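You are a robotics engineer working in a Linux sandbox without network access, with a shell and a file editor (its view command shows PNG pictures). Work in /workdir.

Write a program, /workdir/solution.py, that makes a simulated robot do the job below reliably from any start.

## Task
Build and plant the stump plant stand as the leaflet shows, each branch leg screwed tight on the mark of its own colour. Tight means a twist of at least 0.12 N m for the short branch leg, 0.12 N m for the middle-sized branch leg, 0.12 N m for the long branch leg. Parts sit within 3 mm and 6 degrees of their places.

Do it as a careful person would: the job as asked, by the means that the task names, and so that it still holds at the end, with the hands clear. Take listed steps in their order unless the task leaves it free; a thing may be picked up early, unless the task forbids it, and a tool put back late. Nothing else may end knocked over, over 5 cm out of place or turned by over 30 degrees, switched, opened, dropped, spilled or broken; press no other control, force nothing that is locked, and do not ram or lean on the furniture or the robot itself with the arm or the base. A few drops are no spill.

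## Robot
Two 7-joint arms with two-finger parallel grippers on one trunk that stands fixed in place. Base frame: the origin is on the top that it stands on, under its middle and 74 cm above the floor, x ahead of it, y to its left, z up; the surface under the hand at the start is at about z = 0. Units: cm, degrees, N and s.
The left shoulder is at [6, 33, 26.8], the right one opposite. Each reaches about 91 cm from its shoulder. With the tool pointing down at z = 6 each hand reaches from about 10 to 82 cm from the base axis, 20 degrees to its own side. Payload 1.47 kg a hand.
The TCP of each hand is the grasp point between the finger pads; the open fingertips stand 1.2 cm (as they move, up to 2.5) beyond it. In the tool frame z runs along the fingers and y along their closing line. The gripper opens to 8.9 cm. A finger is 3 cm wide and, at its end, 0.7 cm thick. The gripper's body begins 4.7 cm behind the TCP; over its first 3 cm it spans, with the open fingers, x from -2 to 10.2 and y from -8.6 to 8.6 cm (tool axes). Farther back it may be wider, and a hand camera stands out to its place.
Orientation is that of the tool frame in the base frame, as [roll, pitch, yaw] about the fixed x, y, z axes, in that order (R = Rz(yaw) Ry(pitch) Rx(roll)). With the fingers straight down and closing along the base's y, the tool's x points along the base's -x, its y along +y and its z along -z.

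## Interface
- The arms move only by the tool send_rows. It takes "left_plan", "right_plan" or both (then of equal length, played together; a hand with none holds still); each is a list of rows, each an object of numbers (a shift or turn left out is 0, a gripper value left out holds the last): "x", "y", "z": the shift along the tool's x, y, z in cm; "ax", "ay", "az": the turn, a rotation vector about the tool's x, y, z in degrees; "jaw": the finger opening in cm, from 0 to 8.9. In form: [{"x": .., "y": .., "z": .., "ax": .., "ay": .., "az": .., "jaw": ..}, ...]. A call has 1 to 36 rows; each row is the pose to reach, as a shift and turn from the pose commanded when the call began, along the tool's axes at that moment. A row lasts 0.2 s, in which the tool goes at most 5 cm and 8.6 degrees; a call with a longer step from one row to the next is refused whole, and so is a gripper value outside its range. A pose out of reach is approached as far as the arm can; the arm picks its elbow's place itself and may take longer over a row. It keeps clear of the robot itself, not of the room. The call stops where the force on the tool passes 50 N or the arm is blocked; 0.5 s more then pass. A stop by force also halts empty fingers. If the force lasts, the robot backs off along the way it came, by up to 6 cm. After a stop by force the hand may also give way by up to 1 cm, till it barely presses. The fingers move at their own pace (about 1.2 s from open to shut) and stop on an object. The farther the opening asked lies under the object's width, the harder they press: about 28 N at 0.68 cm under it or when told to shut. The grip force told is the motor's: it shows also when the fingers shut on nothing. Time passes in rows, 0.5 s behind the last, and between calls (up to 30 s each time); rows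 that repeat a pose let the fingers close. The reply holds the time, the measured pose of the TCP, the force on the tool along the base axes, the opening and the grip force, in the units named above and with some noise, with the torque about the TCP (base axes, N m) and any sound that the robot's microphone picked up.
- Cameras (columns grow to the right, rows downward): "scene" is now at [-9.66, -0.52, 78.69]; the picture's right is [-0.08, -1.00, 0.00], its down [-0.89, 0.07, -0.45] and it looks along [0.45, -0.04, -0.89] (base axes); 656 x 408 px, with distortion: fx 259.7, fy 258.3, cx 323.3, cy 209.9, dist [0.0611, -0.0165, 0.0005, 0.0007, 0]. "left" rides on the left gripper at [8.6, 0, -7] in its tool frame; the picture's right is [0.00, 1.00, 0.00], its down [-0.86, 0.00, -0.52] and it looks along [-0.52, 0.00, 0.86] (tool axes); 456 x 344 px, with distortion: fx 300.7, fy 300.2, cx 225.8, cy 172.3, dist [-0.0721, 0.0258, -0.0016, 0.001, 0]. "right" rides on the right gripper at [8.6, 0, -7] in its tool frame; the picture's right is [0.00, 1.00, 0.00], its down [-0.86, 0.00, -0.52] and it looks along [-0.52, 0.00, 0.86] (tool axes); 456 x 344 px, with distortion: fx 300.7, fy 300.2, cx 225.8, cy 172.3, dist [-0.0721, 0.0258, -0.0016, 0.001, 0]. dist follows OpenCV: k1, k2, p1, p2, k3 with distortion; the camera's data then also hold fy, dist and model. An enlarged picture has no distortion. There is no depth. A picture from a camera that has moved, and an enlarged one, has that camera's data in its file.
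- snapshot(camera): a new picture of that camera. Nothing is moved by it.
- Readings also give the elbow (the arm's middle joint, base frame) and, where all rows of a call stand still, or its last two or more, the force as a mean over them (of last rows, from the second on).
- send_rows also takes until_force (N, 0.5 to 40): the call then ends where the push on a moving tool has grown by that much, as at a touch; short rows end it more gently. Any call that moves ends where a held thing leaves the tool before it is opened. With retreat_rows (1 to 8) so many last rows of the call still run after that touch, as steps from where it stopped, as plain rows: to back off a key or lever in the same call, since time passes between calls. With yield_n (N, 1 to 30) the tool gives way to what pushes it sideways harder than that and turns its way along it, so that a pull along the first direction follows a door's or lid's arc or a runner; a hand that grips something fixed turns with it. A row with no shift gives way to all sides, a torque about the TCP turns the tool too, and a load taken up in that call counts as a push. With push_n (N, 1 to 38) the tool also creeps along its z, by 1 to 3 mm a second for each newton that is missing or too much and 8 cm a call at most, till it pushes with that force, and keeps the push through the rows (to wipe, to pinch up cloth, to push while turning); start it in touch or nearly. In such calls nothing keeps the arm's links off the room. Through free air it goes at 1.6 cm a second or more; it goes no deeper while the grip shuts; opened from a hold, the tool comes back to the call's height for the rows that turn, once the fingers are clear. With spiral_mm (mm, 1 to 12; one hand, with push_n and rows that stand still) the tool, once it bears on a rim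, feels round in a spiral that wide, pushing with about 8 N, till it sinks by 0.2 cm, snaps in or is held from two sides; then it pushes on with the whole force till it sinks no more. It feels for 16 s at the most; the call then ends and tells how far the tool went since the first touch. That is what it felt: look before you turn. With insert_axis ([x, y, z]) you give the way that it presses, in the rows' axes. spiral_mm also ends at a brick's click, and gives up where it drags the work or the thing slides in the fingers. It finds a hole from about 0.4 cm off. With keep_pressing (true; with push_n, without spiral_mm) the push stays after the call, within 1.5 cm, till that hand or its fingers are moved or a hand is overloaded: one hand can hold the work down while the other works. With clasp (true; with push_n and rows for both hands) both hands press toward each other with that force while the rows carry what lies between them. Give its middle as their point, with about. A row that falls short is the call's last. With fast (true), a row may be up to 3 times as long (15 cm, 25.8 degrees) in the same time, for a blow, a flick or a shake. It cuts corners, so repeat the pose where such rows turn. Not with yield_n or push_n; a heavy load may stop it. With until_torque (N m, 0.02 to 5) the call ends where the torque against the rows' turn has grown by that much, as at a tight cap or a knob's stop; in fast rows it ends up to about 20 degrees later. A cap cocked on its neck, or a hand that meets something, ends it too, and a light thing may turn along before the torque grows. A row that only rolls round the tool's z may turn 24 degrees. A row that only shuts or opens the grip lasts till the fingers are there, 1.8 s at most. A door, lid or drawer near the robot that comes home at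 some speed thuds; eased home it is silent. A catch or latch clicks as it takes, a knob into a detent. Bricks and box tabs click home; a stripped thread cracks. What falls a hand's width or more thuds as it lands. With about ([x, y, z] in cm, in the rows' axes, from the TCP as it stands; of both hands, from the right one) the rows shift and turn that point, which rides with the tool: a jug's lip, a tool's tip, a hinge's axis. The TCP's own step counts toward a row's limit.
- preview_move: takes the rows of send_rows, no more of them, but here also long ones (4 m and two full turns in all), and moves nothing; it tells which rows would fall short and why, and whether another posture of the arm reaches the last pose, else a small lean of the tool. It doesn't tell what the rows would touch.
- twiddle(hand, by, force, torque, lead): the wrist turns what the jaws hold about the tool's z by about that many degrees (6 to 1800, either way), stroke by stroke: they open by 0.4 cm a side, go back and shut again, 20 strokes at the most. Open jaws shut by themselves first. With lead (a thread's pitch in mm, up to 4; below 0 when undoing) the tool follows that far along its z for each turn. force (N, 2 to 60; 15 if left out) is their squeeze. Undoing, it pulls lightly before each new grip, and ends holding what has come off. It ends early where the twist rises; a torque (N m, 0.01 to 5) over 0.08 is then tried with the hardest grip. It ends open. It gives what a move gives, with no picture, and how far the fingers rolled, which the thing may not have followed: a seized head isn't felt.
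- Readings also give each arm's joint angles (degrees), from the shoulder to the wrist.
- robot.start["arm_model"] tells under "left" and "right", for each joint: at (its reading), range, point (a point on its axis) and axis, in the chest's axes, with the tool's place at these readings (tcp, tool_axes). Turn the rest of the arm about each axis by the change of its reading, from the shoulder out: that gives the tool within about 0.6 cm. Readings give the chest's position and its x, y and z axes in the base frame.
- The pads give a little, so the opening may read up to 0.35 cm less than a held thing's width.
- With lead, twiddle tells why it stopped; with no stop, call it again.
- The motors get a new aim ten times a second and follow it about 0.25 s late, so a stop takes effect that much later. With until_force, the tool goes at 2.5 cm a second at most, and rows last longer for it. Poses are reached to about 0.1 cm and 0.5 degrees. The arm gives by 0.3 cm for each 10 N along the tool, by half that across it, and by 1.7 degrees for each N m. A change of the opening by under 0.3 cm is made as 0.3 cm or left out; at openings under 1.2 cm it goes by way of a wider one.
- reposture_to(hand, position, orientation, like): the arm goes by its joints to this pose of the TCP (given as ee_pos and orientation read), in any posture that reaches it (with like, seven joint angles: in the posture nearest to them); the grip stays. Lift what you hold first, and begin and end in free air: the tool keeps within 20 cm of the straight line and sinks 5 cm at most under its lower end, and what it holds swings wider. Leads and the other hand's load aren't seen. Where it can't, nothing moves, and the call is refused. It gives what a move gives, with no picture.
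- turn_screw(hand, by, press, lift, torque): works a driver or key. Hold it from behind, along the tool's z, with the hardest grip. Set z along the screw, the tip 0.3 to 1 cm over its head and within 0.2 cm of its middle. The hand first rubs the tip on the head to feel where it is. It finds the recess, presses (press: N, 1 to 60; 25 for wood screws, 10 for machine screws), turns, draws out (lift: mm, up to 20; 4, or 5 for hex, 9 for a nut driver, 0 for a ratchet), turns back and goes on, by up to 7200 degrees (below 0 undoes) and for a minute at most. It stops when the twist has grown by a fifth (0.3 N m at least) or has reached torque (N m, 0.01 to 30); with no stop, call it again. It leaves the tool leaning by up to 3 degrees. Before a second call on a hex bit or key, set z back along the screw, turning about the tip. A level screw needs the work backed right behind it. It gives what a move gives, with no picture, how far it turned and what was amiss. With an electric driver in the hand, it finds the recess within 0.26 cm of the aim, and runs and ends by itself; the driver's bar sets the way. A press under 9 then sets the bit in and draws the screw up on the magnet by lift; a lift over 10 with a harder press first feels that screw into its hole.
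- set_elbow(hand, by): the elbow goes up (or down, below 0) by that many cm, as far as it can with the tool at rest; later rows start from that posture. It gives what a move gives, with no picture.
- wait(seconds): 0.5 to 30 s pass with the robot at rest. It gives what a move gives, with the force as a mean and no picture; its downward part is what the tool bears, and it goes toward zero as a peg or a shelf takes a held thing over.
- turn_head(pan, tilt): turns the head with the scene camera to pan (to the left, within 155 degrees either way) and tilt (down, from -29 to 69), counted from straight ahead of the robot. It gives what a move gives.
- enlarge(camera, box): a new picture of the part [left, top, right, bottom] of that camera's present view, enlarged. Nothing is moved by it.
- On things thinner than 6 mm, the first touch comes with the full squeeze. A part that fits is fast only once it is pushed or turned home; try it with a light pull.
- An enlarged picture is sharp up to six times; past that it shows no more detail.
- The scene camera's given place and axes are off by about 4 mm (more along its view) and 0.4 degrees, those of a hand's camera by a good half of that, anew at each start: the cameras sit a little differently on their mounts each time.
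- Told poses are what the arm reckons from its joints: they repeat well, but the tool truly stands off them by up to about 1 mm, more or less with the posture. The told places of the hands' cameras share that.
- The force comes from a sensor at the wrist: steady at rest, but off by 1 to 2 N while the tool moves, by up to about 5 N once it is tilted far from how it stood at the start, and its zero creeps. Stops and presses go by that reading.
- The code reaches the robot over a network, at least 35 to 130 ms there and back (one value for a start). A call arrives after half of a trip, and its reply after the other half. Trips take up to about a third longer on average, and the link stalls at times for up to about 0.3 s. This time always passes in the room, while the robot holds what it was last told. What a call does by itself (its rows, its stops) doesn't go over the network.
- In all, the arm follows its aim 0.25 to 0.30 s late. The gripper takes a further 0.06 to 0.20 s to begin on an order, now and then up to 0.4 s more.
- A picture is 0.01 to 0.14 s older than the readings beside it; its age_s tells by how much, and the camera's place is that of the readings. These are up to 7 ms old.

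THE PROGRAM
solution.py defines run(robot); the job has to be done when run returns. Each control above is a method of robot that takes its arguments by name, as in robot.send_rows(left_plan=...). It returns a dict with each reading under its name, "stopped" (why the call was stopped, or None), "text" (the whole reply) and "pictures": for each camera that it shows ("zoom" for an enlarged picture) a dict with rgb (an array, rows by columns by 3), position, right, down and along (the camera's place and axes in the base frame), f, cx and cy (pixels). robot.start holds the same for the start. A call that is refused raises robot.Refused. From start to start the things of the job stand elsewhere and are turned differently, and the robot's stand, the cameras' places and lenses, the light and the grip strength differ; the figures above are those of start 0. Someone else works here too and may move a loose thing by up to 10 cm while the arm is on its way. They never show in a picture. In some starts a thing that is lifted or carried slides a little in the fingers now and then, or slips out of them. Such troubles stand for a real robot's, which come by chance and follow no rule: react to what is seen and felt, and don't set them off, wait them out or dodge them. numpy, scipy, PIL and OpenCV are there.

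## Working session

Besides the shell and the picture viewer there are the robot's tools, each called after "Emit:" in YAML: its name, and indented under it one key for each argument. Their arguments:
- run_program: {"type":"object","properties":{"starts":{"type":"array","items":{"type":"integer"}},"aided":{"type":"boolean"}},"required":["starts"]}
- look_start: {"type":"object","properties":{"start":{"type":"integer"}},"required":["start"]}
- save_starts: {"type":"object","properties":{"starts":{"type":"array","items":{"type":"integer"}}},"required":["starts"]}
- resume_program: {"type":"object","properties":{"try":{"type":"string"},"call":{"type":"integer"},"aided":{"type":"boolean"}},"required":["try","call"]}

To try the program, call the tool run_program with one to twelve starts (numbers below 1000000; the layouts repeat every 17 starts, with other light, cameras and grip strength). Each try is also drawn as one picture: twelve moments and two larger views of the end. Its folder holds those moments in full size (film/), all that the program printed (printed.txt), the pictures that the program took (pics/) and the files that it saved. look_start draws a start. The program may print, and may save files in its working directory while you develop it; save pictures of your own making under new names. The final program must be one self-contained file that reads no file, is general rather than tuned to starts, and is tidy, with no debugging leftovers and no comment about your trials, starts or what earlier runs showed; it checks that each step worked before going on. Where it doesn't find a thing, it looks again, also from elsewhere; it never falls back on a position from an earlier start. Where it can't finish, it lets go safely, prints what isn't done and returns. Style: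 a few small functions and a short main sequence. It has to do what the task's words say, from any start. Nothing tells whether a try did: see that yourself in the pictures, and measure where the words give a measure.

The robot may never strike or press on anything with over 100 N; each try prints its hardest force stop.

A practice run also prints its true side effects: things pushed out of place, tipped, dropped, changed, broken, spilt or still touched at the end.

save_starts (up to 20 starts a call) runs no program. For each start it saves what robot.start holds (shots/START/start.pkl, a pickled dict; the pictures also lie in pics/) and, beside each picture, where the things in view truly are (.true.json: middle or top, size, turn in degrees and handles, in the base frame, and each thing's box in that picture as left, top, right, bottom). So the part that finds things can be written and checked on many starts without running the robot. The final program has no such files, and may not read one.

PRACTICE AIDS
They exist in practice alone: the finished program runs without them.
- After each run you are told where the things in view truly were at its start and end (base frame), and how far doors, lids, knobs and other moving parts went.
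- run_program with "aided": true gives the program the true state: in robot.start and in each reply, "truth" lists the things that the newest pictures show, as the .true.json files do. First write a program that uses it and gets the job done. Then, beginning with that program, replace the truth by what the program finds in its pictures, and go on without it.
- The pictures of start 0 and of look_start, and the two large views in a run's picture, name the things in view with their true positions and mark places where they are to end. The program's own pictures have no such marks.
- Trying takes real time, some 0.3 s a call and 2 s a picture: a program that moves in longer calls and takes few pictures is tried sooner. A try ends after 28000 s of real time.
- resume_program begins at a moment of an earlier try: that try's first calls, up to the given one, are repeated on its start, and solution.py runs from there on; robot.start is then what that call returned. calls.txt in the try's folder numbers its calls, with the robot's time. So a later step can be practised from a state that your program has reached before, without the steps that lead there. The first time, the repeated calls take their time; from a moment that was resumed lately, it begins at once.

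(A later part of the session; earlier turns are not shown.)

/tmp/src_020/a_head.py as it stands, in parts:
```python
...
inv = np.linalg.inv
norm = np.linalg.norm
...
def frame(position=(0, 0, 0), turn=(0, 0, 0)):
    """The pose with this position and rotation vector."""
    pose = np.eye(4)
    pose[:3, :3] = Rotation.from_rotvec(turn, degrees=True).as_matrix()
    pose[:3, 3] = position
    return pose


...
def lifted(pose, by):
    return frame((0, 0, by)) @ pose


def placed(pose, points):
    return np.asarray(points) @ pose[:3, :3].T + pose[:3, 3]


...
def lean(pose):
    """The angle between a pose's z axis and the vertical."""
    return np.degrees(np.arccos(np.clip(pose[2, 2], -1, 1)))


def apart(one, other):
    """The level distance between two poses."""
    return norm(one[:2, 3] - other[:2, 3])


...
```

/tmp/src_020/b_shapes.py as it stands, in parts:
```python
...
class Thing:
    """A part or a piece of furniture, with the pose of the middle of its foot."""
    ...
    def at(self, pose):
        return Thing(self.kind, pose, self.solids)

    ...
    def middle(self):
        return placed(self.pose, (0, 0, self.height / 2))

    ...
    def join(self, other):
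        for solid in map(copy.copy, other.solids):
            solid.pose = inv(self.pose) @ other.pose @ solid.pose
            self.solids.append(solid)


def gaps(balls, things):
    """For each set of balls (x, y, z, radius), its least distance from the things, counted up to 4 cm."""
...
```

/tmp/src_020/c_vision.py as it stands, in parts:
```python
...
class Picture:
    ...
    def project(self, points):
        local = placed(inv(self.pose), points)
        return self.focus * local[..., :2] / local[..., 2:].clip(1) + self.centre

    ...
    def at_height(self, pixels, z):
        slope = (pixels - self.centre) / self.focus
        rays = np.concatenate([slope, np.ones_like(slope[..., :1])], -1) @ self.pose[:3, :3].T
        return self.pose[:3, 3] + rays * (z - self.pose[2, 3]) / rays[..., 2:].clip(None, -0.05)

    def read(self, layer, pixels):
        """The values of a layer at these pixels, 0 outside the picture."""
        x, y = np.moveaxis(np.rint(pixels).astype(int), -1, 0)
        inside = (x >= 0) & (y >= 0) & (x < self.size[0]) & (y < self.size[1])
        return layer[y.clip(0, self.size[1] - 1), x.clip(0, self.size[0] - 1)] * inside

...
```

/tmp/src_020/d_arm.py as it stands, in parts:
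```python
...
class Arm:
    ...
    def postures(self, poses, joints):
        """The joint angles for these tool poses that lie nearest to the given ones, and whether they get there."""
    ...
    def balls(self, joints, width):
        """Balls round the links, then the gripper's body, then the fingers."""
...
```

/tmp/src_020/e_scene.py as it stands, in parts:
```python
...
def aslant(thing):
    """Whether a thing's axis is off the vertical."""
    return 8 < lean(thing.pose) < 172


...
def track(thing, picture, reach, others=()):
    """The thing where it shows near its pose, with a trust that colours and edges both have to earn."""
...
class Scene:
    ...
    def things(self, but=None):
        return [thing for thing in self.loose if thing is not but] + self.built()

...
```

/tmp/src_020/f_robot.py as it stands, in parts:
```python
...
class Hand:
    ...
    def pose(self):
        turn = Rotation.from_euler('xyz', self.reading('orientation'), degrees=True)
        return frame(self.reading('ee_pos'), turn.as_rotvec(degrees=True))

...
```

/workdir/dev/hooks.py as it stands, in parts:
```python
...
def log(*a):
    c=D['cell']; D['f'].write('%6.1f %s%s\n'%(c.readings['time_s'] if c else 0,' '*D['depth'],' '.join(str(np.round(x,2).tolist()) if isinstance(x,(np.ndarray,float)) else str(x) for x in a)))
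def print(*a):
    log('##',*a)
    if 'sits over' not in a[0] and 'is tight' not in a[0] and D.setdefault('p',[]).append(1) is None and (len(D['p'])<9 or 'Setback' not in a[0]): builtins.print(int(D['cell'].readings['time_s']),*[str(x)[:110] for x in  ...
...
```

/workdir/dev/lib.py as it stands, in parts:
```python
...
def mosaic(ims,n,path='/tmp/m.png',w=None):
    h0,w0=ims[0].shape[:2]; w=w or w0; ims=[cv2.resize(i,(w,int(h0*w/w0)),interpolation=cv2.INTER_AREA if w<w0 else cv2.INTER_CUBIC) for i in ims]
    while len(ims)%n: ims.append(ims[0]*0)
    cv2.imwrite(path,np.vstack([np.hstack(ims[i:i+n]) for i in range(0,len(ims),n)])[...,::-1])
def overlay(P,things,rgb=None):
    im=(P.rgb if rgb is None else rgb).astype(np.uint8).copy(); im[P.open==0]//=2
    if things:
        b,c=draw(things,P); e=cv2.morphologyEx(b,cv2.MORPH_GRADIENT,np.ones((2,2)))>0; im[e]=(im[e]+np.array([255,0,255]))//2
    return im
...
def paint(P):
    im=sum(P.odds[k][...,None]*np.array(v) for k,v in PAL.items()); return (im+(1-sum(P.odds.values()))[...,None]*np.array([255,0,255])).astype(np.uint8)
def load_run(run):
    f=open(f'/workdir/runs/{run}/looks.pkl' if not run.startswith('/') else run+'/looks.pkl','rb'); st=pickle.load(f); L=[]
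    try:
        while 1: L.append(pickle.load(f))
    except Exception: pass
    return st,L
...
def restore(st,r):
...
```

```bash
cd /workdir; cat dev/hooks.py dev/lib.py dev/build.sh dev/f.sh; ls; ls dev; ls runs 2>/dev/null | tail -30
```

```text
# ==== dev hooks
import sys, time, pickle, traceback, builtins, os
np.set_printoptions(suppress=True, linewidth=200)
NAMES={'stump foot':'stump','log slice':'slice','pot saucer':'saucer','orange thumb pot':'orange pot','blue thumb pot':'blue pot','yellow thumb pot':'yellow pot','rosette succulent':'rosette','barrel cactus':'barrel cactus','column cactus':'column cactus','short branch leg':'short leg','middle-sized branch leg':'middle leg','long branch leg':'long leg','plant stand leaflet':'leaflet','peg strip':'strip'}
D={'cell':None,'n':0,'t0':time.time(),'depth':0,'looks':[]}
def log(*a):
    c=D['cell']; D['f'].write('%6.1f %s%s\n'%(c.readings['time_s'] if c else 0,' '*D['depth'],' '.join(str(np.round(x,2).tolist()) if isinstance(x,(np.ndarray,float)) else str(x) for x in a)))
def print(*a):
    log('##',*a)
    if 'sits over' not in a[0] and 'is tight' not in a[0] and D.setdefault('p',[]).append(1) is None and (len(D['p'])<9 or 'Setback' not in a[0]): builtins.print(int(D['cell'].readings['time_s']),*[str(x)[:110] for x in a])
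def versus(thing):
    c=[t for t in D['cell'].readings.get('truth') or [] if NAMES.get(t['name'])==thing.kind]
    if not c: return ''
    t=min(c,key=lambda t:norm(np.array(t['centre'])-thing.middle())); d=thing.middle()-t['centre']
    if thing.kind=='stump': d[2]=0
    yaw=heading(thing.pose[:,2 if 45<lean(thing.pose)<135 else 0])
    return 'err %s lean %.0f/%s'%(d.round(2).tolist(),lean(thing.pose),t['tilt'])+(' dyaw %.1f'%((yaw-t['yaw']+90)%180-90) if aslant(thing) or thing.kind in YAWS else '')
def wrap(owner,name,before=None,after=None):
    f=getattr(owner,name) if owner else globals()[name]
    def g(*a,**k):
        if before: log(name,*before(*a,**k))
        D['depth']+=1
        try: r=f(*a,**k)
        finally: D['depth']-=1
        if after: log(name,'->',*after(r,*a,**k))
        return r
    if owner: setattr(owner,name,g)
    else: globals()[name]=g
_init=Cell.__init__
def _i(self,robot): _init(self,robot); D['cell']=self
Cell.__init__=_i
_call=Cell.call
def _c(self,control,**k):
    D['n']+=1
    try: r=_call(self,control,**k)
    except self.robot.Refused as e: log('REFUSED',control,str(e)[:150]); raise
    s=r.get('stopped')
    if s and 'asked' not in s: log('STOP call',D['n'],control,s[:160])
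    for l in r['text'].split('\n'):
        if 'sound' in l.lower() or 'heard' in l.lower(): log('SOUND',l[:100])
    for h in ('left','right'):
        F=np.array(r.get(h+'_ft_force',[0,0,0]))
        if norm(F)>9 and r[h+'_ee_pos'][2]<70: log('FORCE call',D['n'],control,h,F,np.array(r[h+'_ft_torque']))
    return r
Cell.call=_c
_dev=Cell.develop
def _d(self,camera,data,mount=np.eye(4)):
    p=_dev(self,camera,data,mount); k=len(D['looks'])
    rec={'k':k,'call':D['n'],'camera':camera,'data':dict(data,rgb=cv2.imencode('.jpg',data['rgb'],[1,95,cv2.IMWRITE_JPEG_SAMPLING_FACTOR,cv2.IMWRITE_JPEG_SAMPLING_FACTOR_444])[1]),'mount':mount,'readings':{a:b for a,b in self.readings.items() if a not in('pictures','text')},
         'loose':[(t.kind,t.pose.copy(),t.trust) for t in self.scene.loose],'stump':self.scene.stump and self.scene.stump.pose.copy(),'mounted':{a:(b.kind,b.pose) for a,b in self.scene.mounted.items()},
         'furniture':[(t.kind,t.pose) for t in self.scene.furniture],'table':(self.scene.table,self.scene.half),'held':[h.held and (h.held.kind,h.held.pose.copy()) for h in self.hands],'by':sys._getframe(2).f_code.co_name,'ref':self.table_colours.get(camera)}
    D['looks'].append(k); pickle.dump(rec,D['lf']); D['lf'].flush(); log('look',k,camera,'call',D['n']); return p
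Cell.develop=_d
def brief(t): return '%s %.2f %s%s%s'%(t.kind.replace(' cactus',''),t.trust,str(t.middle()[:2].round().astype(int).tolist()).replace(' ',''),' L%.0f'%lean(t.pose) if lean(t.pose)>5 else '',' z%.1f'%t.points()[:,2].min() if abs(t.points()[:,2].min())>.3 else '')
def inv_(cell): return [' | '.join(map(brief,cell.scene.loose)),'missing',[k for k in STOCK if cell.scene.missing(k)]]
wrap(None,'survey',None,lambda r,c:inv_(c))
wrap(None,'peer',None,lambda r,c:inv_(c)[1:])
wrap(None,'calibrate',lambda h:[h.side],lambda r,h:[twist(h.mount),versus(h.scene.stump)])
wrap(None,'locate_stand',None,lambda r,s,*a,**k:[twist(s.stump.pose)[[0,1,5]],versus(s.stump)])
wrap(Scene,'scrutinise',None,lambda r,s,t,p:[brief(r),versus(r)]+(['hole',float(hole_shade(r,p))] if t.kind=='slice' else []))
wrap(None,'propped',None,lambda r,t,p,o:[brief(t),'=>',brief(r)])
_ad=Scene.admit
def _a(s,t):
    r=_ad(s,t)
    if r and len(D['looks'])>4: log('admit',brief(t),versus(t))
    return r
Scene.admit=_a
wrap(Scene,'lose',lambda s,t:[brief(t),sys._getframe(2).f_code.co_name])
wrap(None,'pick_up',lambda t,p:[brief(t),p.hand.side,'cost %.1f tilt %.0f w %.1f'%(p.cost,heading(-p.poses[-1][2,2::-2]),p.width)],lambda r,t,p:['w',p.hand.width])
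_cl=check_load
def check_load(h,p):
    a=h.held.pose.copy(); _cl(h,p); d=h.held.pose@inv(a); log('load moved',h.held.middle()-h.held.at(a).middle(),float(twist(d)[4]),'w',h.width,versus(h.load()))
wrap(None,'touch_down',None,lambda r,h,w,a:[r,'off',h.pose[:2,3]-w[:2,3],h.reading('ft_force')])
wrap(None,'feel_for_seat',None,lambda r,h,w,l:[r,h.pose[:3,3]-w[:3,3],h.reading('ft_force')])
wrap(None,'release',None,lambda r,h:[brief(r),'tilt %.0f'%heading(-h.pose[2,2::-2])])
wrap(None,'mount',lambda h,m,l:[h.side,m,l])
wrap(None,'shove',lambda c,t,k:[brief(t)])
wrap(None,'inspect',lambda c:[])
_cs=check_seat
def check_seat(s,p,m,l,leeway=0):
    seat=s.mounted[m,l]; r=_cs(s,p,m,l,leeway); goal=lifted(s.stump.pose@seat.pose,.4*(m not in s.tight)); seen=track(seat.at(goal),p,.8,[s.stand(but=(m,l)),*s.loose]) if r else s.loose[-1] if s.loose else seat
    log('seat',m,l,r,'trust',float(seen.trust),twist(inv(goal)@seen.pose)[[0,1,5]],versus(seen)); return r
wrap(None,'tighten',lambda c,m:[m])
wrap(None,'wrist_room',None,lambda r,*a:[r])
wrap(None,'twist_felt',None,lambda r,h:[float(r),'q7',float(h.joints[6]),h.reading('ft_force')])
_rt=Hand.route
def _r(h,g):
    try: r=_rt(h,g)
    except Setback:
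        log('NOROUTE',h.side,h.joints.round(),g.round(),h.arm.poses(g[None])[0][:3,3],h.clearance(np.array([h.joints,g]),h.width,h.scene.things()),h.clearance(np.linspace(h.joints,g,12),h.width,h.scene.things())); raise
    log('route',h.side,len(r)-2,'vias',g.round()); return r
Hand.route=_r
_run=run
def run(robot):
    D['f']=open('log.txt','w',buffering=1); D['lf']=open('looks.pkl','wb'); pickle.dump({k:v for k,v in robot.start.items()},D['lf'])
    try: _run(robot)
    except Exception:
        log(traceback.format_exc()); builtins.print(traceback.format_exc()[-600:])
    builtins.print('real %.0f cpu %.0f'%(time.time()-D['t0'],time.process_time()))
import pickle,sys,time,glob,os
for _n in sorted(glob.glob('/workdir/src/*.py')): exec(compile(open(_n).read(),_n,'exec'))
np.set_printoptions(suppress=True,linewidth=160)
_s=open('/workdir/dev/train0.py').read(); exec(_s[_s.index('NAMES='):_s.index('if __name__')])
def mosaic(ims,n,path='/tmp/m.png',w=None):
    h0,w0=ims[0].shape[:2]; w=w or w0; ims=[cv2.resize(i,(w,int(h0*w/w0)),interpolation=cv2.INTER_AREA if w<w0 else cv2.INTER_CUBIC) for i in ims]
    while len(ims)%n: ims.append(ims[0]*0)
    cv2.imwrite(path,np.vstack([np.hstack(ims[i:i+n]) for i in range(0,len(ims),n)])[...,::-1])
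def overlay(P,things,rgb=None):
    im=(P.rgb if rgb is None else rgb).astype(np.uint8).copy(); im[P.open==0]//=2
    if things:
        b,c=draw(things,P); e=cv2.morphologyEx(b,cv2.MORPH_GRADIENT,np.ones((2,2)))>0; im[e]=(im[e]+np.array([255,0,255]))//2
    return im
def prep(st,p,r,ref=None,mount=np.eye(4)):
    P=Picture(p,mount)
    for side in('left','right'): P.hide(Arm(st,side).balls(np.array([r[side+'_joint angles']]),8.9)[0]+(0,0,0,1))
    P.hide(POLE_BALLS)
    for so in SHAPES['post']: P.open[P.area(Thing('post',np.eye(4),[so]).points())]=0
    if ref is None:
        g=np.mgrid[10:46:1,-25:26:1].reshape(2,-1).T; px=P.project(np.c_[g,0*g[:,0]]); ok=P.read(P.open,px)>0; px=px[ok].astype(int); ref=np.median(P.rgb[px[:,1],px[:,0]],0)
    P.sort_colours(ref); return P,ref
PAL={'table':(90,130,100),'grey':(255,255,255),'wood':(230,180,110),'bark':(100,60,30),'black':(0,0,0),'yellow':(255,255,0),'red':(255,0,0),'blue':(0,80,255),'purple':(170,60,220),'teal':(0,200,200),'green':(0,230,0)}
def paint(P):
    im=sum(P.odds[k][...,None]*np.array(v) for k,v in PAL.items()); return (im+(1-sum(P.odds.values()))[...,None]*np.array([255,0,255])).astype(np.uint8)
def load_run(run):
    f=open(f'/workdir/runs/{run}/looks.pkl' if not run.startswith('/') else run+'/looks.pkl','rb'); st=pickle.load(f); L=[]
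    try:
        while 1: L.append(pickle.load(f))
    except Exception: pass
    return st,L
class Stub:
    class Refused(Exception): pass
def restore(st,r):
    R=Stub(); R.start=st; c=Cell(R); c.readings.update(r['readings']); s=c.scene
    s.furniture=[Thing(k,p) for k,p in r['furniture']]; s.table,s.half=r['table']
    for k,p,t in r['loose']: s.loose.append(Thing(k,p)); s.loose[-1].trust=t
    if r['stump'] is not None: s.stump=Thing('stump',r['stump'])
    s.mounted={a:Thing(*b) for a,b in r['mounted'].items()}
    for h,x in zip(c.hands,r['held']):
        h.held=x and Thing(*x); h.parked=h.pose[2,3]>90
        if h.side==r['camera']: h.mount=r['mount']
    if r['ref'] is not None: c.table_colours[r['camera']]=r['ref']
    d=dict(r['data'],rgb=cv2.imdecode(r['data']['rgb'],1))
    return c,c.develop(r['camera'],d,r['mount']),d
#!/bin/bash
# usage: build.sh [dev]
cd /workdir; cat src/*.py > solution.py
[ "$1" = dev ] && cat dev/hooks.py >> solution.py
python3 -m py_compile solution.py && wc -l solution.py
#!/bin/bash
# usage: f.sh RUN from to [width] [extra grep -v]
grep -v "route\|look \|twist_felt\|wrist_room\|FORCE.*\[-\?[67]\.[0-9]*, \|inspect$\|${5:-zzzz}" /workdir/runs/$1/log.txt | awk -v a=$2 -v b=$3 '$1>=a && $1<=b' | sed 's/ -> / /; s/, /,/g; s/  */ /g' | cut -c1-${4:-125}
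__pycache__
data
dev
pics
runs
shots
solution.py
src
start0
at.py
base0.py
boot.py
build.sh
colfit.py
f.sh
fake.py
geo5.pkl
hooks.py
kin0.py
lg.sh
lib.py
t_arm.py
t_det.py
t_leaf.py
t_mount.py
train0.py
train1.py
view.py
015_start3
015_start4
015_start5
015_start6
015_start7
016_start10
016_start11
016_start12
016_start13
016_start14
016_start15
016_start16
016_start9
017_start15
018_start5
019_start0
019_start5
019_start9
020_start17
020_start18
020_start19
020_start20
020_start21
020_start22
020_start23
020_start24
020_start25
020_start26
020_start27
020_start32
```

View /workdir/start0/pics/000_scene.png

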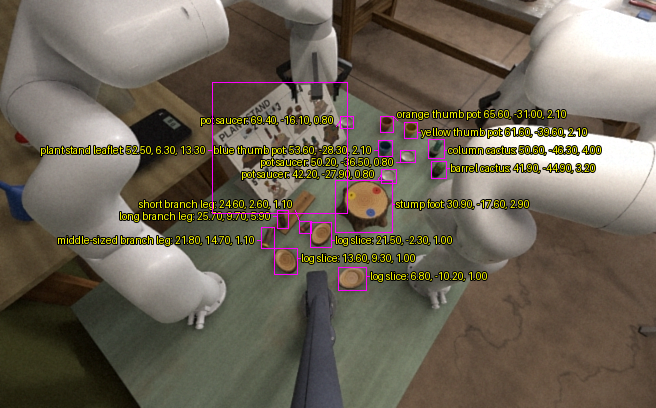

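```bash
cd /workdir; ls runs/020_start17; cat dev/at.py dev/view.py
```

```text
calls.txt
film
film.png
log.txt
looks.pkl
pics
printed.txt
solution.py
exec(open('/workdir/dev/lib.py').read())
# at.py mode RUN:time ... ; shows the last look at or before each time
ims=[]; cache={}
for a in sys.argv[2:]:
    run,t=a.split(':')
    if run not in cache: cache={run:load_run(run if '_' in run or '/' in run else sorted(glob.glob('/workdir/runs/*_start'+run))[-1].split('/')[-1])}
    st,L=cache[run]; r=[r for r in L if r['readings']['time_s']<=float(t)+.06][-1]
    c,P,d=restore(st,r); th=c.scene.things()+[h.held.at(h.pose@h.held.pose) for h in c.hands if h.held]
    th=[t for t in th if placed(inv(P.pose),t.middle())[2]>3]
    for m in sys.argv[1]:
        im={'r':lambda:d['rgb'].copy(),'o':lambda:overlay(P,th,d['rgb']),'p':lambda:paint(P)}[m](); im=cv2.resize(im,(456,344),interpolation=cv2.INTER_AREA) if len(sys.argv)>3 else im
        cv2.putText(im,'%s k%d %s'%(a,r['k'],r['by']),(3,12),0,.45,(255,255,0)); ims.append(im)
mosaic(ims,min(len(ims),3))
exec(open('/workdir/dev/lib.py').read())
# view.py RUN mode k... ; mode o=overlay r=raw p=paint
st,L=load_run(sys.argv[1]); ims=[]
for k in sys.argv[3:]:
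    r=L[int(k)]; c,P,d=restore(st,r); th=c.scene.things()+[h.held.at(h.pose@h.held.pose) for h in c.hands if h.held]
    th=[t for t in th if placed(inv(P.pose),t.middle())[2]>3]
    for m in sys.argv[2]:
        im={'r':lambda:d['rgb'].copy(),'o':lambda:overlay(P,th,d['rgb']),'p':lambda:paint(P)}[m](); im=cv2.resize(im,(456,344)) if len(sys.argv)>4 else im
        cv2.putText(im,'%s %s'%(k,r['by']),(3,12),0,.45,(255,255,0)); ims.append(im)
mosaic(ims,min(len(ims),3))
```

```bash
cd /workdir; grep -n "met something" runs/020_start19/log.txt | head -3; dev/f.sh 020_start19 150 420 150 | head -70
```

```text
150: 384.0 ## Setback: the fingers met something on the way to the middle leg.
175: 454.0 ## Setback: the fingers met something on the way to the middle leg.
201: 527.9 ## Setback: the fingers met something on the way to the middle leg.
 240.0 ## The short leg is tight.
 240.0 pick_up middle leg 0.73 [14,10] L90 left cost 14.6 tilt -0 w 3.7
 251.9 scrutinise middle leg 0.66 [13,10] L90 err [-0.04,-0.04,0.05] lean 90/90 dyaw -0.1
 251.9 admit long leg 0.73 [25,7] err [0.18,-0.63,-1.25] lean 0/0
 262.5 pick_up w 2.16
 265.1 load moved [0.03,-0.04,0.07] 1.34 w 2.16 err [-0.01,-0.06,-0.01] lean 91/90 dyaw 85.0
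 273.4 touch_down 0.05 off [0.04,0.02] [0.2,-0.2,-0.1]
 275.7 release middle leg 0.60 [29,21] L90 tilt 2
 275.7 lose middle leg 0.60 [29,21] L90 set_down
 278.7 admit middle leg 0.76 [28,21] L90 err [-0.16,-0.02,0.05] lean 90/90 dyaw 89.1
 278.7 peer missing []
 278.7 pick_up middle leg 0.76 [28,21] L90 left cost 13.5 tilt -20 w 3.7
 290.2 scrutinise middle leg 0.83 [29,21] L90 err [-0.06,-0.11,0.05] lean 90/90 dyaw 89.7
 302.6 pick_up w 2.24
 305.0 load moved [-0.02,-0.02,-0.01] 1.25 w 2.24 err [-0.02,-0.07,0.06] lean 91/90 dyaw 89.6
 312.4 touch_down 0.04 off [0.04,0.0] [0.3,-0.4,0.2]
 314.8 release middle leg 0.60 [29,21] L90 tilt -19
 314.8 lose middle leg 0.60 [29,21] L90 set_down
 316.6 admit middle leg 0.81 [29,21] L90 err [0.02,-0.05,0.05] lean 90/90 dyaw -89.2
 316.6 peer missing []
 316.6 pick_up middle leg 0.81 [29,21] L90 left cost 13.4 tilt -20 w 3.7
 332.3 scrutinise middle leg 0.81 [29,21] L90 err [-0.02,-0.1,0.05] lean 90/90 dyaw -89.6
 342.1 pick_up w 2.24
 344.0 load moved [-0.01,-0.0,0.03] 1.14 w 2.24 err [-0.04,-0.1,0.0] lean 91/90 dyaw 89.9
 352.5 touch_down -0.03 off [-0.07,0.04] [0.4,-0.2,-0.3]
 354.9 release middle leg 0.60 [29,21] L90 tilt -19
 354.9 lose middle leg 0.60 [29,21] L90 set_down
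 357.1 admit middle leg 0.72 [29,21] L90 err [-0.02,0.07,0.05] lean 90/90 dyaw 90.0
 357.1 peer missing []
 357.1 pick_up middle leg 0.72 [29,21] L90 left cost 8.7 tilt -50 w 3.7
 376.5 scrutinise middle leg 0.76 [29,21] L90 err [-0.06,-0.03,0.05] lean 90/90 dyaw 89.8
 384.0 ## Setback: the fingers met something on the way to the middle leg.
 390.7 locate_stand [28.02,-27.17,-129.43] err [-0.08,-0.07,0.0] lean 0/0 dyaw -0.4
 390.7 survey slice 0.65 [23,-4] | strip 0.51 [29,4] | slice 0.70 [10,-21] | slice 0.70 [3,-11] | orange pot 0.76 [50,-27] | blue pot 0.73 [48,-16] | 
 390.7 pick_up middle leg 0.76 [29,21] L90 right cost 13.4 tilt -0 w 3.7
 407.9 scrutinise middle leg 0.68 [29,21] L90 err [-0.08,-0.07,0.05] lean 90/90 dyaw -89.7
 417.7 pick_up w 2.19
 419.7 load moved [0.03,-0.01,0.13] 1.85 w 2.19 err [-0.02,-0.03,-0.09] lean 92/90 dyaw 87.8
```

```bash
cd /workdir; sed -n 140,152p runs/020_start19/log.txt | cut -c1-200; grep -n "" runs/020_start19/calls.txt | awk -F'[ \t]+' '1' | sed -n 1,3p; awk '$0 ~ / 37[0-9]\.| 38[0-9]\./' runs/020_start19/calls.txt | cut -c1-260; python3 - <<'E'
exec(open('/workdir/dev/lib.py').read())
st,L=load_run('020_start19')
for r in L:
    if 370<r['readings']['time_s']<460 and r['camera']!='scene':
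        R=r['readings']; print(R['time_s'],r['camera'],R[r['camera']+'_ee_pos'],R[r['camera']+'_orientation'],R[r['camera']+'_ft_force'],R[r['camera']+'_joint angles'])
E
```

```text
 354.9 release -> middle leg 0.60 [29,21] L90 tilt -19
 354.9 lose middle leg 0.60 [29,21] L90 set_down
 354.9  route left 0 vias [11.0, -30.0, 0.0, 134.0, -0.0, 75.0, 71.0]
 357.1  look 26 left call 210
 357.1  admit middle leg 0.72 [29,21] L90 err [-0.02, 0.07, 0.05] lean 90/90 dyaw 90.0
 357.1 peer -> missing []
 357.1 pick_up middle leg 0.72 [29,21] L90 left cost 8.7 tilt -50 w 3.7
 357.1  route left 1 vias [58.0, 2.0, -1.0, 145.0, -33.0, 76.0, 158.0]
 376.5  look 27 left call 213
 376.5  scrutinise -> middle leg 0.76 [29,21] L90 err [-0.06, -0.03, 0.05] lean 90/90 dyaw 89.8
 384.0 ## Setback: the fingers met something on the way to the middle leg.
 386.8 route left 0 vias [26.0, -12.0, 0.0, 31.0, 0.0, 5.0, 155.0]
 390.7  look 28 scene call 228
1:1 1.4 s send_rows
2:2 2.4 s send_rows
3:3 4.1 s reposture_to
209 375.5 s reposture_to
210 376.5 s reposture_to
211 376.6 s enlarge
212 380.6 s send_rows
213 381.4 s send_rows
214 384.0 s send_rows
215 385.1 s send_rows
216 386.8 s send_rows
217 388.8 s reposture_to
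376.5 left [28.43, 20.53, 10.09] [-179.7, -50.2, 80.0] [0.3, -0.2, -0.1] [54.1, 2.1, 2.7, 145.1, -32.6, 76.6, 157.6]
407.9 right [28.44, 20.88, 9.62] [179.9, 0.2, 80.1] [0.0, 0.2, -0.6] [68.1, 30.0, -0.8, 98.5, 0.3, 51.7, -12.9]
419.7 right [28.04, 17.88, 9.75] [180.0, -0.4, 79.9] [0.1, 0.0, -0.4] [66.0, 24.5, 0.6, 107.0, -0.3, 48.1, -13.2]
432.4 right [26.96, 19.37, 31.79] [-179.7, -25.1, 59.8] [1.1, -0.5, -0.2] [68.1, -1.6, 1.2, 113.0, -5.4, 43.9, 12.5]
446.9 right [28.48, 20.41, 10.07] [179.8, -49.9, 79.8] [1.4, -1.7, -0.3] [49.6, 27.0, 8.2, 136.0, -27.9, -32.7, 6.0]
```

```bash
cd /workdir; python3 - <<'E'
exec(open('/workdir/dev/lib.py').read())
st,L=load_run('020_start19')
for r in L:
    if abs(r['readings']['time_s']-376.5)<.2 or abs(r['readings']['time_s']-446.9)<.2:
        c,P,d=restore(st,r); h=[h for h in c.hands if h.side==r['camera']][0]
        for t in c.scene.loose:
            if t.kind=='long leg':
                print(t.pose[:3,3])
                for z in (t.pose[2,3],1.2):
                    u=t.at(t.pose.copy()); u.pose[2,3]=z
                    out=[]
                    for dz in np.arange(0,7.1,1):
                        q,ok=h.arm.postures(lifted(h.pose,-dz)[None],[h.joints]); out.append(gaps(h.arm.balls(q,3.7),[u])[0])
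                    print(z,np.round(out,2))
E
```

```text
[24.12325712  6.4264149   0.        ]
5.329070518200751e-15 [3.84 3.19 2.66 2.14 1.71 1.5  1.48 0.56]
1.2 [ 3.07  2.57  2.04  1.65  1.49  1.29  0.38 -0.49]
[24.12258401  6.420299   -0.        ]
-1.7763568394002505e-15 [3.84 3.19 2.66 2.14 1.71 1.5  1.48 0.56]
1.2 [ 3.07  2.57  2.04  1.65  1.49  1.29  0.38 -0.49]
[24.70528543  6.8639698   0.        ]
5.329070518200751e-15 [3.33 2.61 2.   1.52 1.   0.73 0.71 0.38]
1.2 [ 2.48  1.89  1.4   0.92  0.71  0.71  0.19 -0.75]
[24.70819807  6.8781271  -0.        ]
-8.881784197001252e-15 [3.32 2.6  1.99 1.51 0.99 0.72 0.69 0.37]
1.2 [ 2.46  1.88  1.39  0.91  0.7   0.69  0.18 -0.75]
```

```bash
cd /workdir; cat > /tmp/t8.py <<'E'
exec(open('/workdir/dev/lib.py').read())
ims=[]
for s in [17,18,19,20,21,22,23,24,25,26,27,32]:
    st,L=load_run(f'020_start{s}')
    r=[r for r in L if r['by'] in('survey',)][0]
    c,P,d=restore(st,r)
    t=[t for t in r['readings']['truth'] if t['name']=='long branch leg'] or [t for t in st['truth'] if t['name']=='long branch leg']
    p=P.project(np.array([*t[0]['centre'][:2],1.])).astype(int)
    f=lambda im: np.pad(im,((100,100),(100,100),(0,0)))[p[1]:p[1]+200,p[0]:p[0]+200]
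    ims+= [f(d['rgb']),f(paint(P))]
mosaic(ims,6)
E
python3 /tmp/t8.py
```

```text
(no output)
```

View /tmp/m.png

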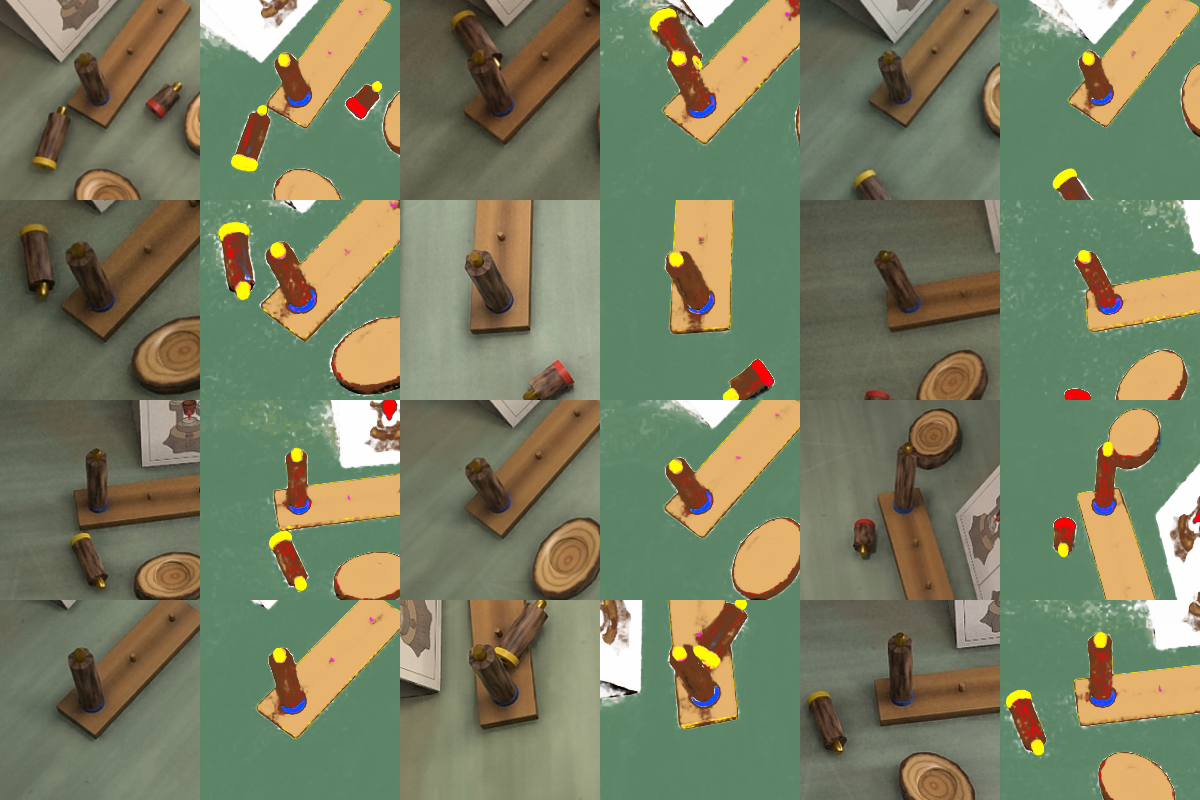

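```bash
cd /workdir; cat > /tmp/t9.py <<'E'
exec(open('/workdir/dev/lib.py').read())
for s in [17,18,19,20,21,22,23,24,25,26,27,32]:
    st,L=load_run(f'020_start{s}')
    T=[t for r in L[:6] for t in r['readings']['truth'] if t['name']=='long branch leg'][0]
    S=[t for r in L for t in r['readings']['truth'] if t['name']=='peg strip']
    out=[];last=None
    for r in L[4:30]:
        x=[(p,t) for k,p,t in r['loose'] if k=='strip']
        o='-' if not x else ' '.join('%.2f(%.1f,%.1f)'%(t,abs(placed(inv(p),T['centre'])[0])-6,placed(inv(p),T['centre'])[1]) for p,t in x)
        if o!=last: out.append('k%d '%r['k']+o)
        last=o
    print(s,S[:1] and (S[0]['centre'],S[0]['size']),' | '.join(out))
E
python3 /tmp/t9.py
```

```text
17 ([30.4, 6.0, 1.1], [17.0, 5.0, 2.1]) k4 0.73(0.4,0.4) | k12 0.56(-0.2,-0.1) | k13 0.65(-0.0,0.0)
18 [] k4 0.74(-0.3,-0.4) | k12 0.44(-0.9,0.1)
19 [] k4 0.74(0.6,0.3) | k8 0.52(-0.1,-1.1) | k27 0.51(-0.3,0.9)
20 [] k4 0.70(0.0,-0.0) | k14 0.71(-0.0,-0.0) | k15 0.60(-0.0,-0.0) | k16 0.45(-0.0,-1.0) | k17 0.36(0.0,-0.0) | k28 0.37(1.4,-0.1) | k29 -
21 [] k4 0.52(-0.0,0.9) | k8 0.69(0.1,-0.1) | k12 0.62(-0.1,0.0) | k15 0.44(-0.1,0.8) | k18 0.60(-0.1,0.1) | k21 0.69(-0.1,0.1) | k24 0.73(-0.1,0.0)
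22 ([46.0, 17.7, 1.1], [17.0, 5.0, 2.1]) k4 0.51(0.9,-0.9) | k7 0.45(-0.5,-2.0) | k12 0.60(-0.1,-0.8) | k17 0.59(-0.0,-0.5)
23 [] k4 0.64(-0.4,-0.7) | k24 0.68(-0.4,-0.7) | k29 0.40(-0.0,-0.0)
24 [] k4 0.56(-0.3,-0.9) | k15 0.54(-0.1,-0.1)
25 [] k4 0.62(0.8,-0.0) | k12 0.64(0.0,0.1)
26 [] k4 0.68(-0.6,0.4) | k8 0.58(0.1,0.0) | k12 0.56(-0.4,-0.1)
27 [] k4 - | k5 0.34(0.0,0.3) | k20 - | k22 0.53(-0.1,0.2)
32 ([47.0, -12.9, 1.1], [17.0, 5.0, 2.1]) k4 0.64(0.1,0.4) | k6 0.60(0.2,-0.3) | k17 0.53(0.4,-2.9)
```

```bash
cd /workdir; cat > /tmp/t8.py <<'E'
exec(open('/workdir/dev/lib.py').read())
ims=[]
for s,k in [(19,7),(20,15),(22,6),(32,16),(27,3),(18,11)]:
    st,L=load_run(f'020_start{s}')
    r=L[k]; c,P,d=restore(st,r)
    x=[Thing(k,p) for k,p,t in L[k+1]['loose'] if k=='strip' or 'leg' in k]
    ims+= [cv2.resize(i,(400,300)) for i in (overlay(P,x,d['rgb']),paint(P))]
mosaic(ims,4)
E
python3 /tmp/t8.py; cat dev/colfit.py
```

```text
import pickle,numpy as np,sys
MERGE={'plank':'wood','steel':'grey','paper':'grey','grit':'grey','ochre':'gold','brass':'gold'}; S={}; rng=np.random.default_rng(0)
for f in sys.argv[1:]:
    for k,v in pickle.load(open(f,'rb')).items():
        if k!='floor' and len(v): S.setdefault(MERGE.get(k,k),[]).append(v[rng.permutation(len(v))[:(3000 if k=='paper' else 40000 if k=='table' else 10000)]])
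OUT={'stain':'table','shade':'table','gold':'yellow','navy':'blue','orange':'red'}
K={'table':1,'stain':1,'blue':2,'grey':3,'gold':2,'navy':2,'orange':2,'white':2,'wood':2,'bark':2}
out='\n# The mean tone of each colour, in one or more shades, and the factors that whiten its spread.\nCOLOURS = [\n'
FLOOR=np.diag([.12,.018,.02])**2
v=np.vstack(S['table']); S['stain']=[v[(v[:,1]>0.025)&(v[:,1]<.2)&(v[:,0]>-.25)&(v[:,2]<.04)]]; S['shade']=[v[(v[:,0]<-.25)&(v[:,1]<.05)]]; print(len(v),len(S['stain'][0]),len(S['shade'][0]))
for k in sorted(S,key=lambda k:OUT.get(k,k)):
    v=np.vstack(S[k]).astype(float); n=K.get(k,1); order=np.argsort(v[:,0]); parts=np.array_split(order,n)
    ms=[np.median(v[p],0) for p in parts]; Cs=[np.diag((1.48*np.median(np.abs(v[p]-m),0))**2)+FLOOR for p,m in zip(parts,ms)]
    for i in range(30):
        d=np.array([np.einsum('ij,jk,ik->i',v-m,np.linalg.inv(C),v-m) for m,C in zip(ms,Cs)])
        p=np.array([(1+dd/9)**-6/np.sqrt(np.linalg.det(C)) for dd,C in zip(d,Cs)]); r=p/(p.sum(0)+(.3 if k=='table' else 2))
        for j in range(n):
            w=r[j]*12/(9+d[j]); ms[j]=w@v/w.sum(); Cs[j]=((v-ms[j]).T*w)@(v-ms[j])/r[j].sum()+FLOOR*.6
    for m,C,rr in zip(ms,Cs,r):
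        W=np.linalg.cholesky(np.linalg.inv(C))
        out+="    ('%s', (%s), (%s)),\n"%(OUT.get(k,k),', '.join('%.2f'%x for x in m),', '.join('%.1f'%x for x in W[np.tril_indices(3)]))
out=out.replace('-0.00','0.00').replace('-0.0,','0.0,')+']\n'; print(out); open('src/c_colours.py','w').write(out)
```

View /tmp/m.png

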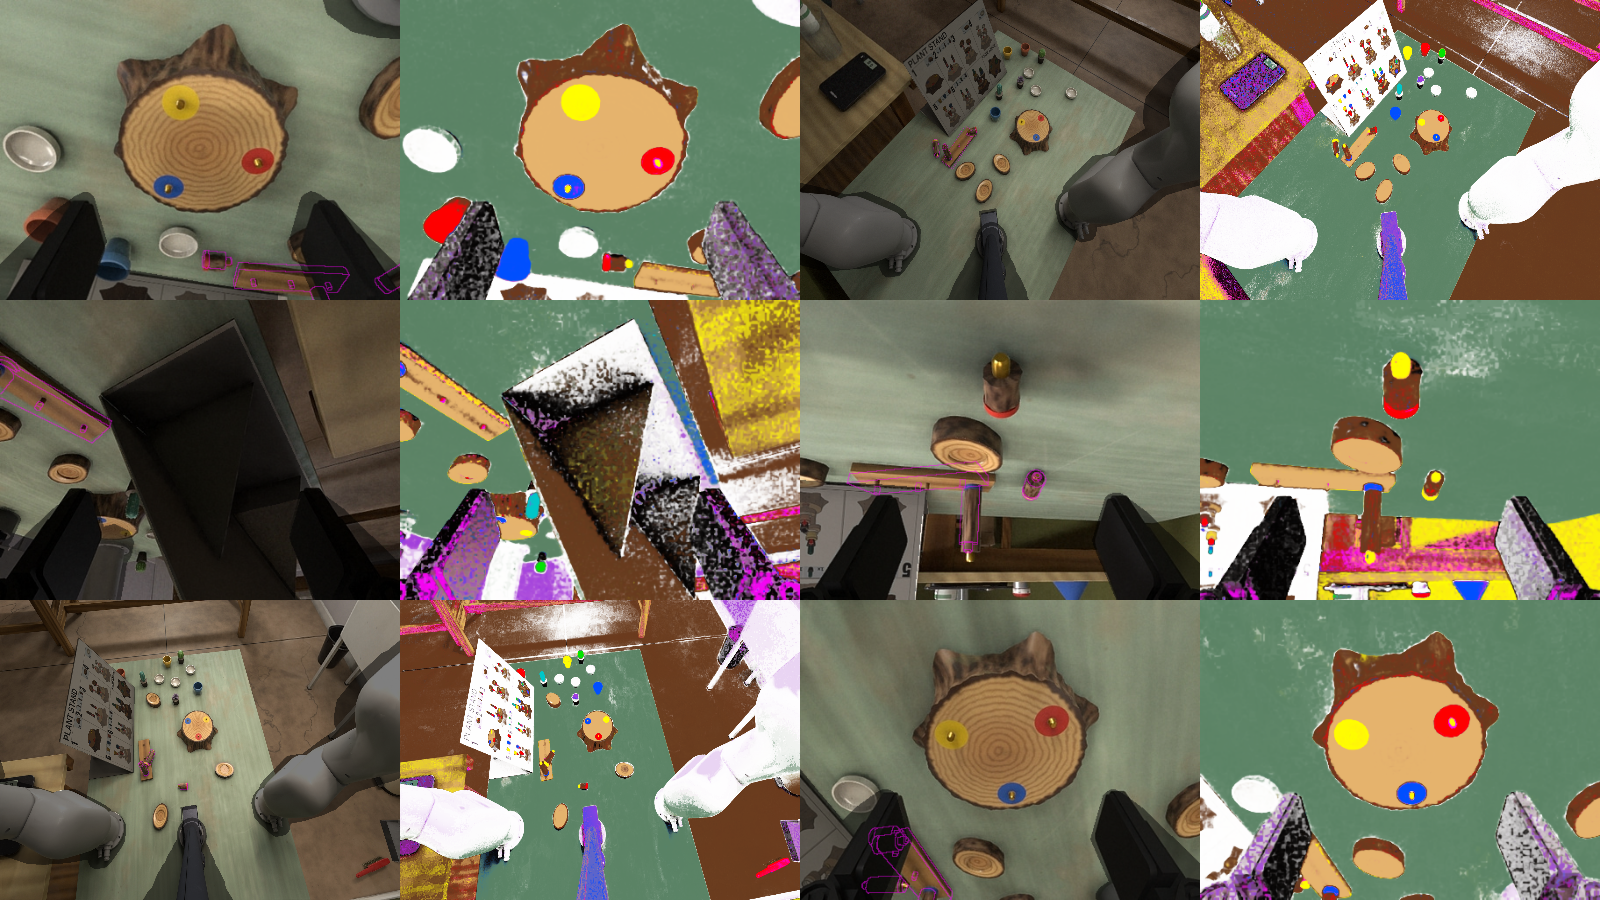

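```bash
cd /workdir; grep -h REFUSED runs/020_*/log.txt | cut -c8-220 | sed 's/^ *//' | sort | uniq -c; for s in 17 18 19 20 21 22 23 24 25 26 27 32; do grep -B1 REFUSED runs/020_start$s/log.txt | grep route | sed "s/^/$s /; s/\.0//g" | head -5; done
cat > /tmp/t10.py <<'E'
exec(open('/workdir/dev/lib.py').read())
N={'log slice':'slice','pot saucer':'saucer','orange thumb pot':'orange pot','blue thumb pot':'blue pot','yellow thumb pot':'yellow pot','rosette succulent':'rosette','barrel cactus':'barrel cactus','column cactus':'column cactus','short branch leg':'short leg','middle-sized branch leg':'middle leg','long branch leg':'long leg'}
import re
R={}
for s in [17,18,19,20,21,22,23,24,25,26,27,32]:
    st,L=load_run(f'020_start{s}'); log=open(f'/workdir/runs/020_start{s}/log.txt').read()
    for r in L:
        if r['by']!='examine': continue
        c,P,d=restore(st,r); h=[h for h in c.hands if h.side==r['camera']][0]
        t=min(c.scene.loose,key=lambda t:norm(t.middle()-h.pose[:3,3]+(0,0,7)))
        T=[x for x in r['readings']['truth'] if N.get(x['name'])==t.kind and norm(np.array(x['centre'])-t.middle())<2.5]
        if not T or abs(T[0]['tilt']-lean(t.pose))>8: continue
        c.scene.loose.remove(t); z=T[0]['centre'][2]; others=[o for o in c.scene.things() if apart(o.pose,t.pose)<18]
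        out=[]
        for dz in (-1.2,0,1.2):
            u=t.at(frame(P.at_height(P.project(t.middle()),z+dz)-t.middle())@t.pose); u=track(u,P,1.5,others); out.append(u.trust)
        R.setdefault((t.kind,aslant(t)),[]).append(out)
for k,v in sorted(R.items()):
    v=np.array(v); m=v[:,1]-v[:,[0,2]].max(1); print(k,len(v),v.mean(0).round(2),'margin',np.percentile(m,[0,10,50]).round(2))
E
python3 /tmp/t10.py
```

```text
     51 REFUSED reposture_to it found no way there; nothing moved
17 1280  route left 1 vias [60, 10, 0, 115, 0, 56, 9]
17 1908.7  route right 2 vias [136, -7, -1, 145, -15, 58, -30]
17 1941.3  route right 2 vias [136, -7, -1, 145, -15, 58, -30]
17 2164  route left 1 vias [80, -15, 0, 122, 0, 73, -130]
18  897  route right 0 vias [22, -18, -0, 139, 0, 58, -74]
18  942 route right 0 vias [60, -1, -0, 142, 0, 39, -140]
19  119.1  route right 0 vias [126, -53, -61, 150, 133, -71, 4]
19  580.5  route right 1 vias [61, 27, -5, 135, -34, -35, 15]
19 1500.8 route right 0 vias [97, 26, -27, 128, -3, -10, -159]
19 1769.2  route right 0 vias [124, -55, -60, 146, 133, -75, 43]
19 1818.3  route right 1 vias [4, -64, 0, 165, 0, 79, 13]
20  368 route left 0 vias [85, -19, -0, 170, -45, 76, 156]
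21  358.9  route left 2 vias [130, -34, -0, 169, -0, 45, -65]
21  383.1  route left 1 vias [43, 17, -0, 108, 0, 55, -62]
21  779.3  route left 0 vias [44, 22, -0, 97, 0, 61, -137]
21  790 route left 0 vias [67, 27, -0, 104, -1, 49, -133]
22  710.1  route right 0 vias [56, -33, 0, 153, -0, 60, 150]
22  997.4  route left 1 vias [154, -15, 0, 130, 1, 84, 4]
22 1262.5  route right 0 vias [41, -85, -45, 174, 135, -89, -39]
22 1312.7  route right 0 vias [40, -85, -45, 174, 135, -89, -39]
22 1389  route right 0 vias [41, -85, -45, 174, 135, -89, -39]
23  141.9  route right 0 vias [87, -64, -53, 159, 133, -77, 34]
23  313.1 route right 0 vias [70, 23, -6, 155, 24, -54, 1]
23  646.2  route right 0 vias [80, -78, -48, 161, 133, -91, 155]
23  769.5  route right 0 vias [96, -72, -42, 159, 140, -88, -9]
23  868.6  route right 0 vias [82, -73, -34, 159, 148, -91, -111]
24   95.2 route right 0 vias [91, 27, -1, 122, -46, 90, 157]
24  252.9 route right 0 vias [52, 2, -0, 142, -64, 43, -56]
24  582.4  route right 0 vias [32, -34, 0, 147, 0, 66, 104]
25   98.2 route right 0 vias [54, 50, -5, 80, -78, 38, 113]
25  768.6  route right 1 vias [47, -7, -0, 126, -0, 61, -78]
25  781.2 route right 1 vias [66, 46, -0, 72, -0, 62, -134]
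25  878.1  route left 1 vias [38, 0, -0, 114, -0, 66, -79]
26  185.1 route left 1 vias [61, 17, 1, 131, 65, 66, -144]
32  144.6  route right 0 vias [110, -62, -56, 156, 132, -76, 23]
32  384.5  route right 0 vias [85, -55, -59, 148, 133, -74, 22]
32  776.2  route right 0 vias [115, -66, -51, 152, 134, -85, 42]
('barrel cactus', np.False_) 19 [0.4  0.51 0.45] margin [-0.05 -0.03  0.05]
('blue pot', np.False_) 39 [0.67 0.8  0.5 ] margin [0.02 0.06 0.13]
('column cactus', np.False_) 9 [0.53 0.55 0.36] margin [-0.04 -0.03  0.03]
('long leg', np.False_) 14 [0.46 0.56 0.31] margin [-0.    0.03  0.1 ]
('long leg', np.True_) 1 [0.62 0.76 0.52] margin [0.14 0.14 0.14]
('middle leg', np.False_) 12 [0.56 0.68 0.4 ] margin [0.05 0.05 0.08]
('middle leg', np.True_) 73 [0.46 0.68 0.44] margin [-0.12  0.12  0.21]
('orange pot', np.False_) 13 [0.61 0.78 0.42] margin [0.03 0.06 0.2 ]
('rosette', np.False_) 9 [0.51 0.51 0.38] margin [-0.08 -0.07 -0.01]
('saucer', np.False_) 46 [0.6  0.82 0.53] margin [0.02 0.11 0.21]
('short leg', np.False_) 12 [0.55 0.59 0.41] margin [-0.07 -0.01  0.04]
('short leg', np.True_) 20 [0.52 0.64 0.38] margin [-0.07  0.04  0.12]
('slice', np.False_) 44 [0.5  0.69 0.37] margin [0.01 0.14 0.2 ]
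('yellow pot', np.False_) 10 [0.61 0.85 0.45] margin [0.17 0.19 0.24]
```

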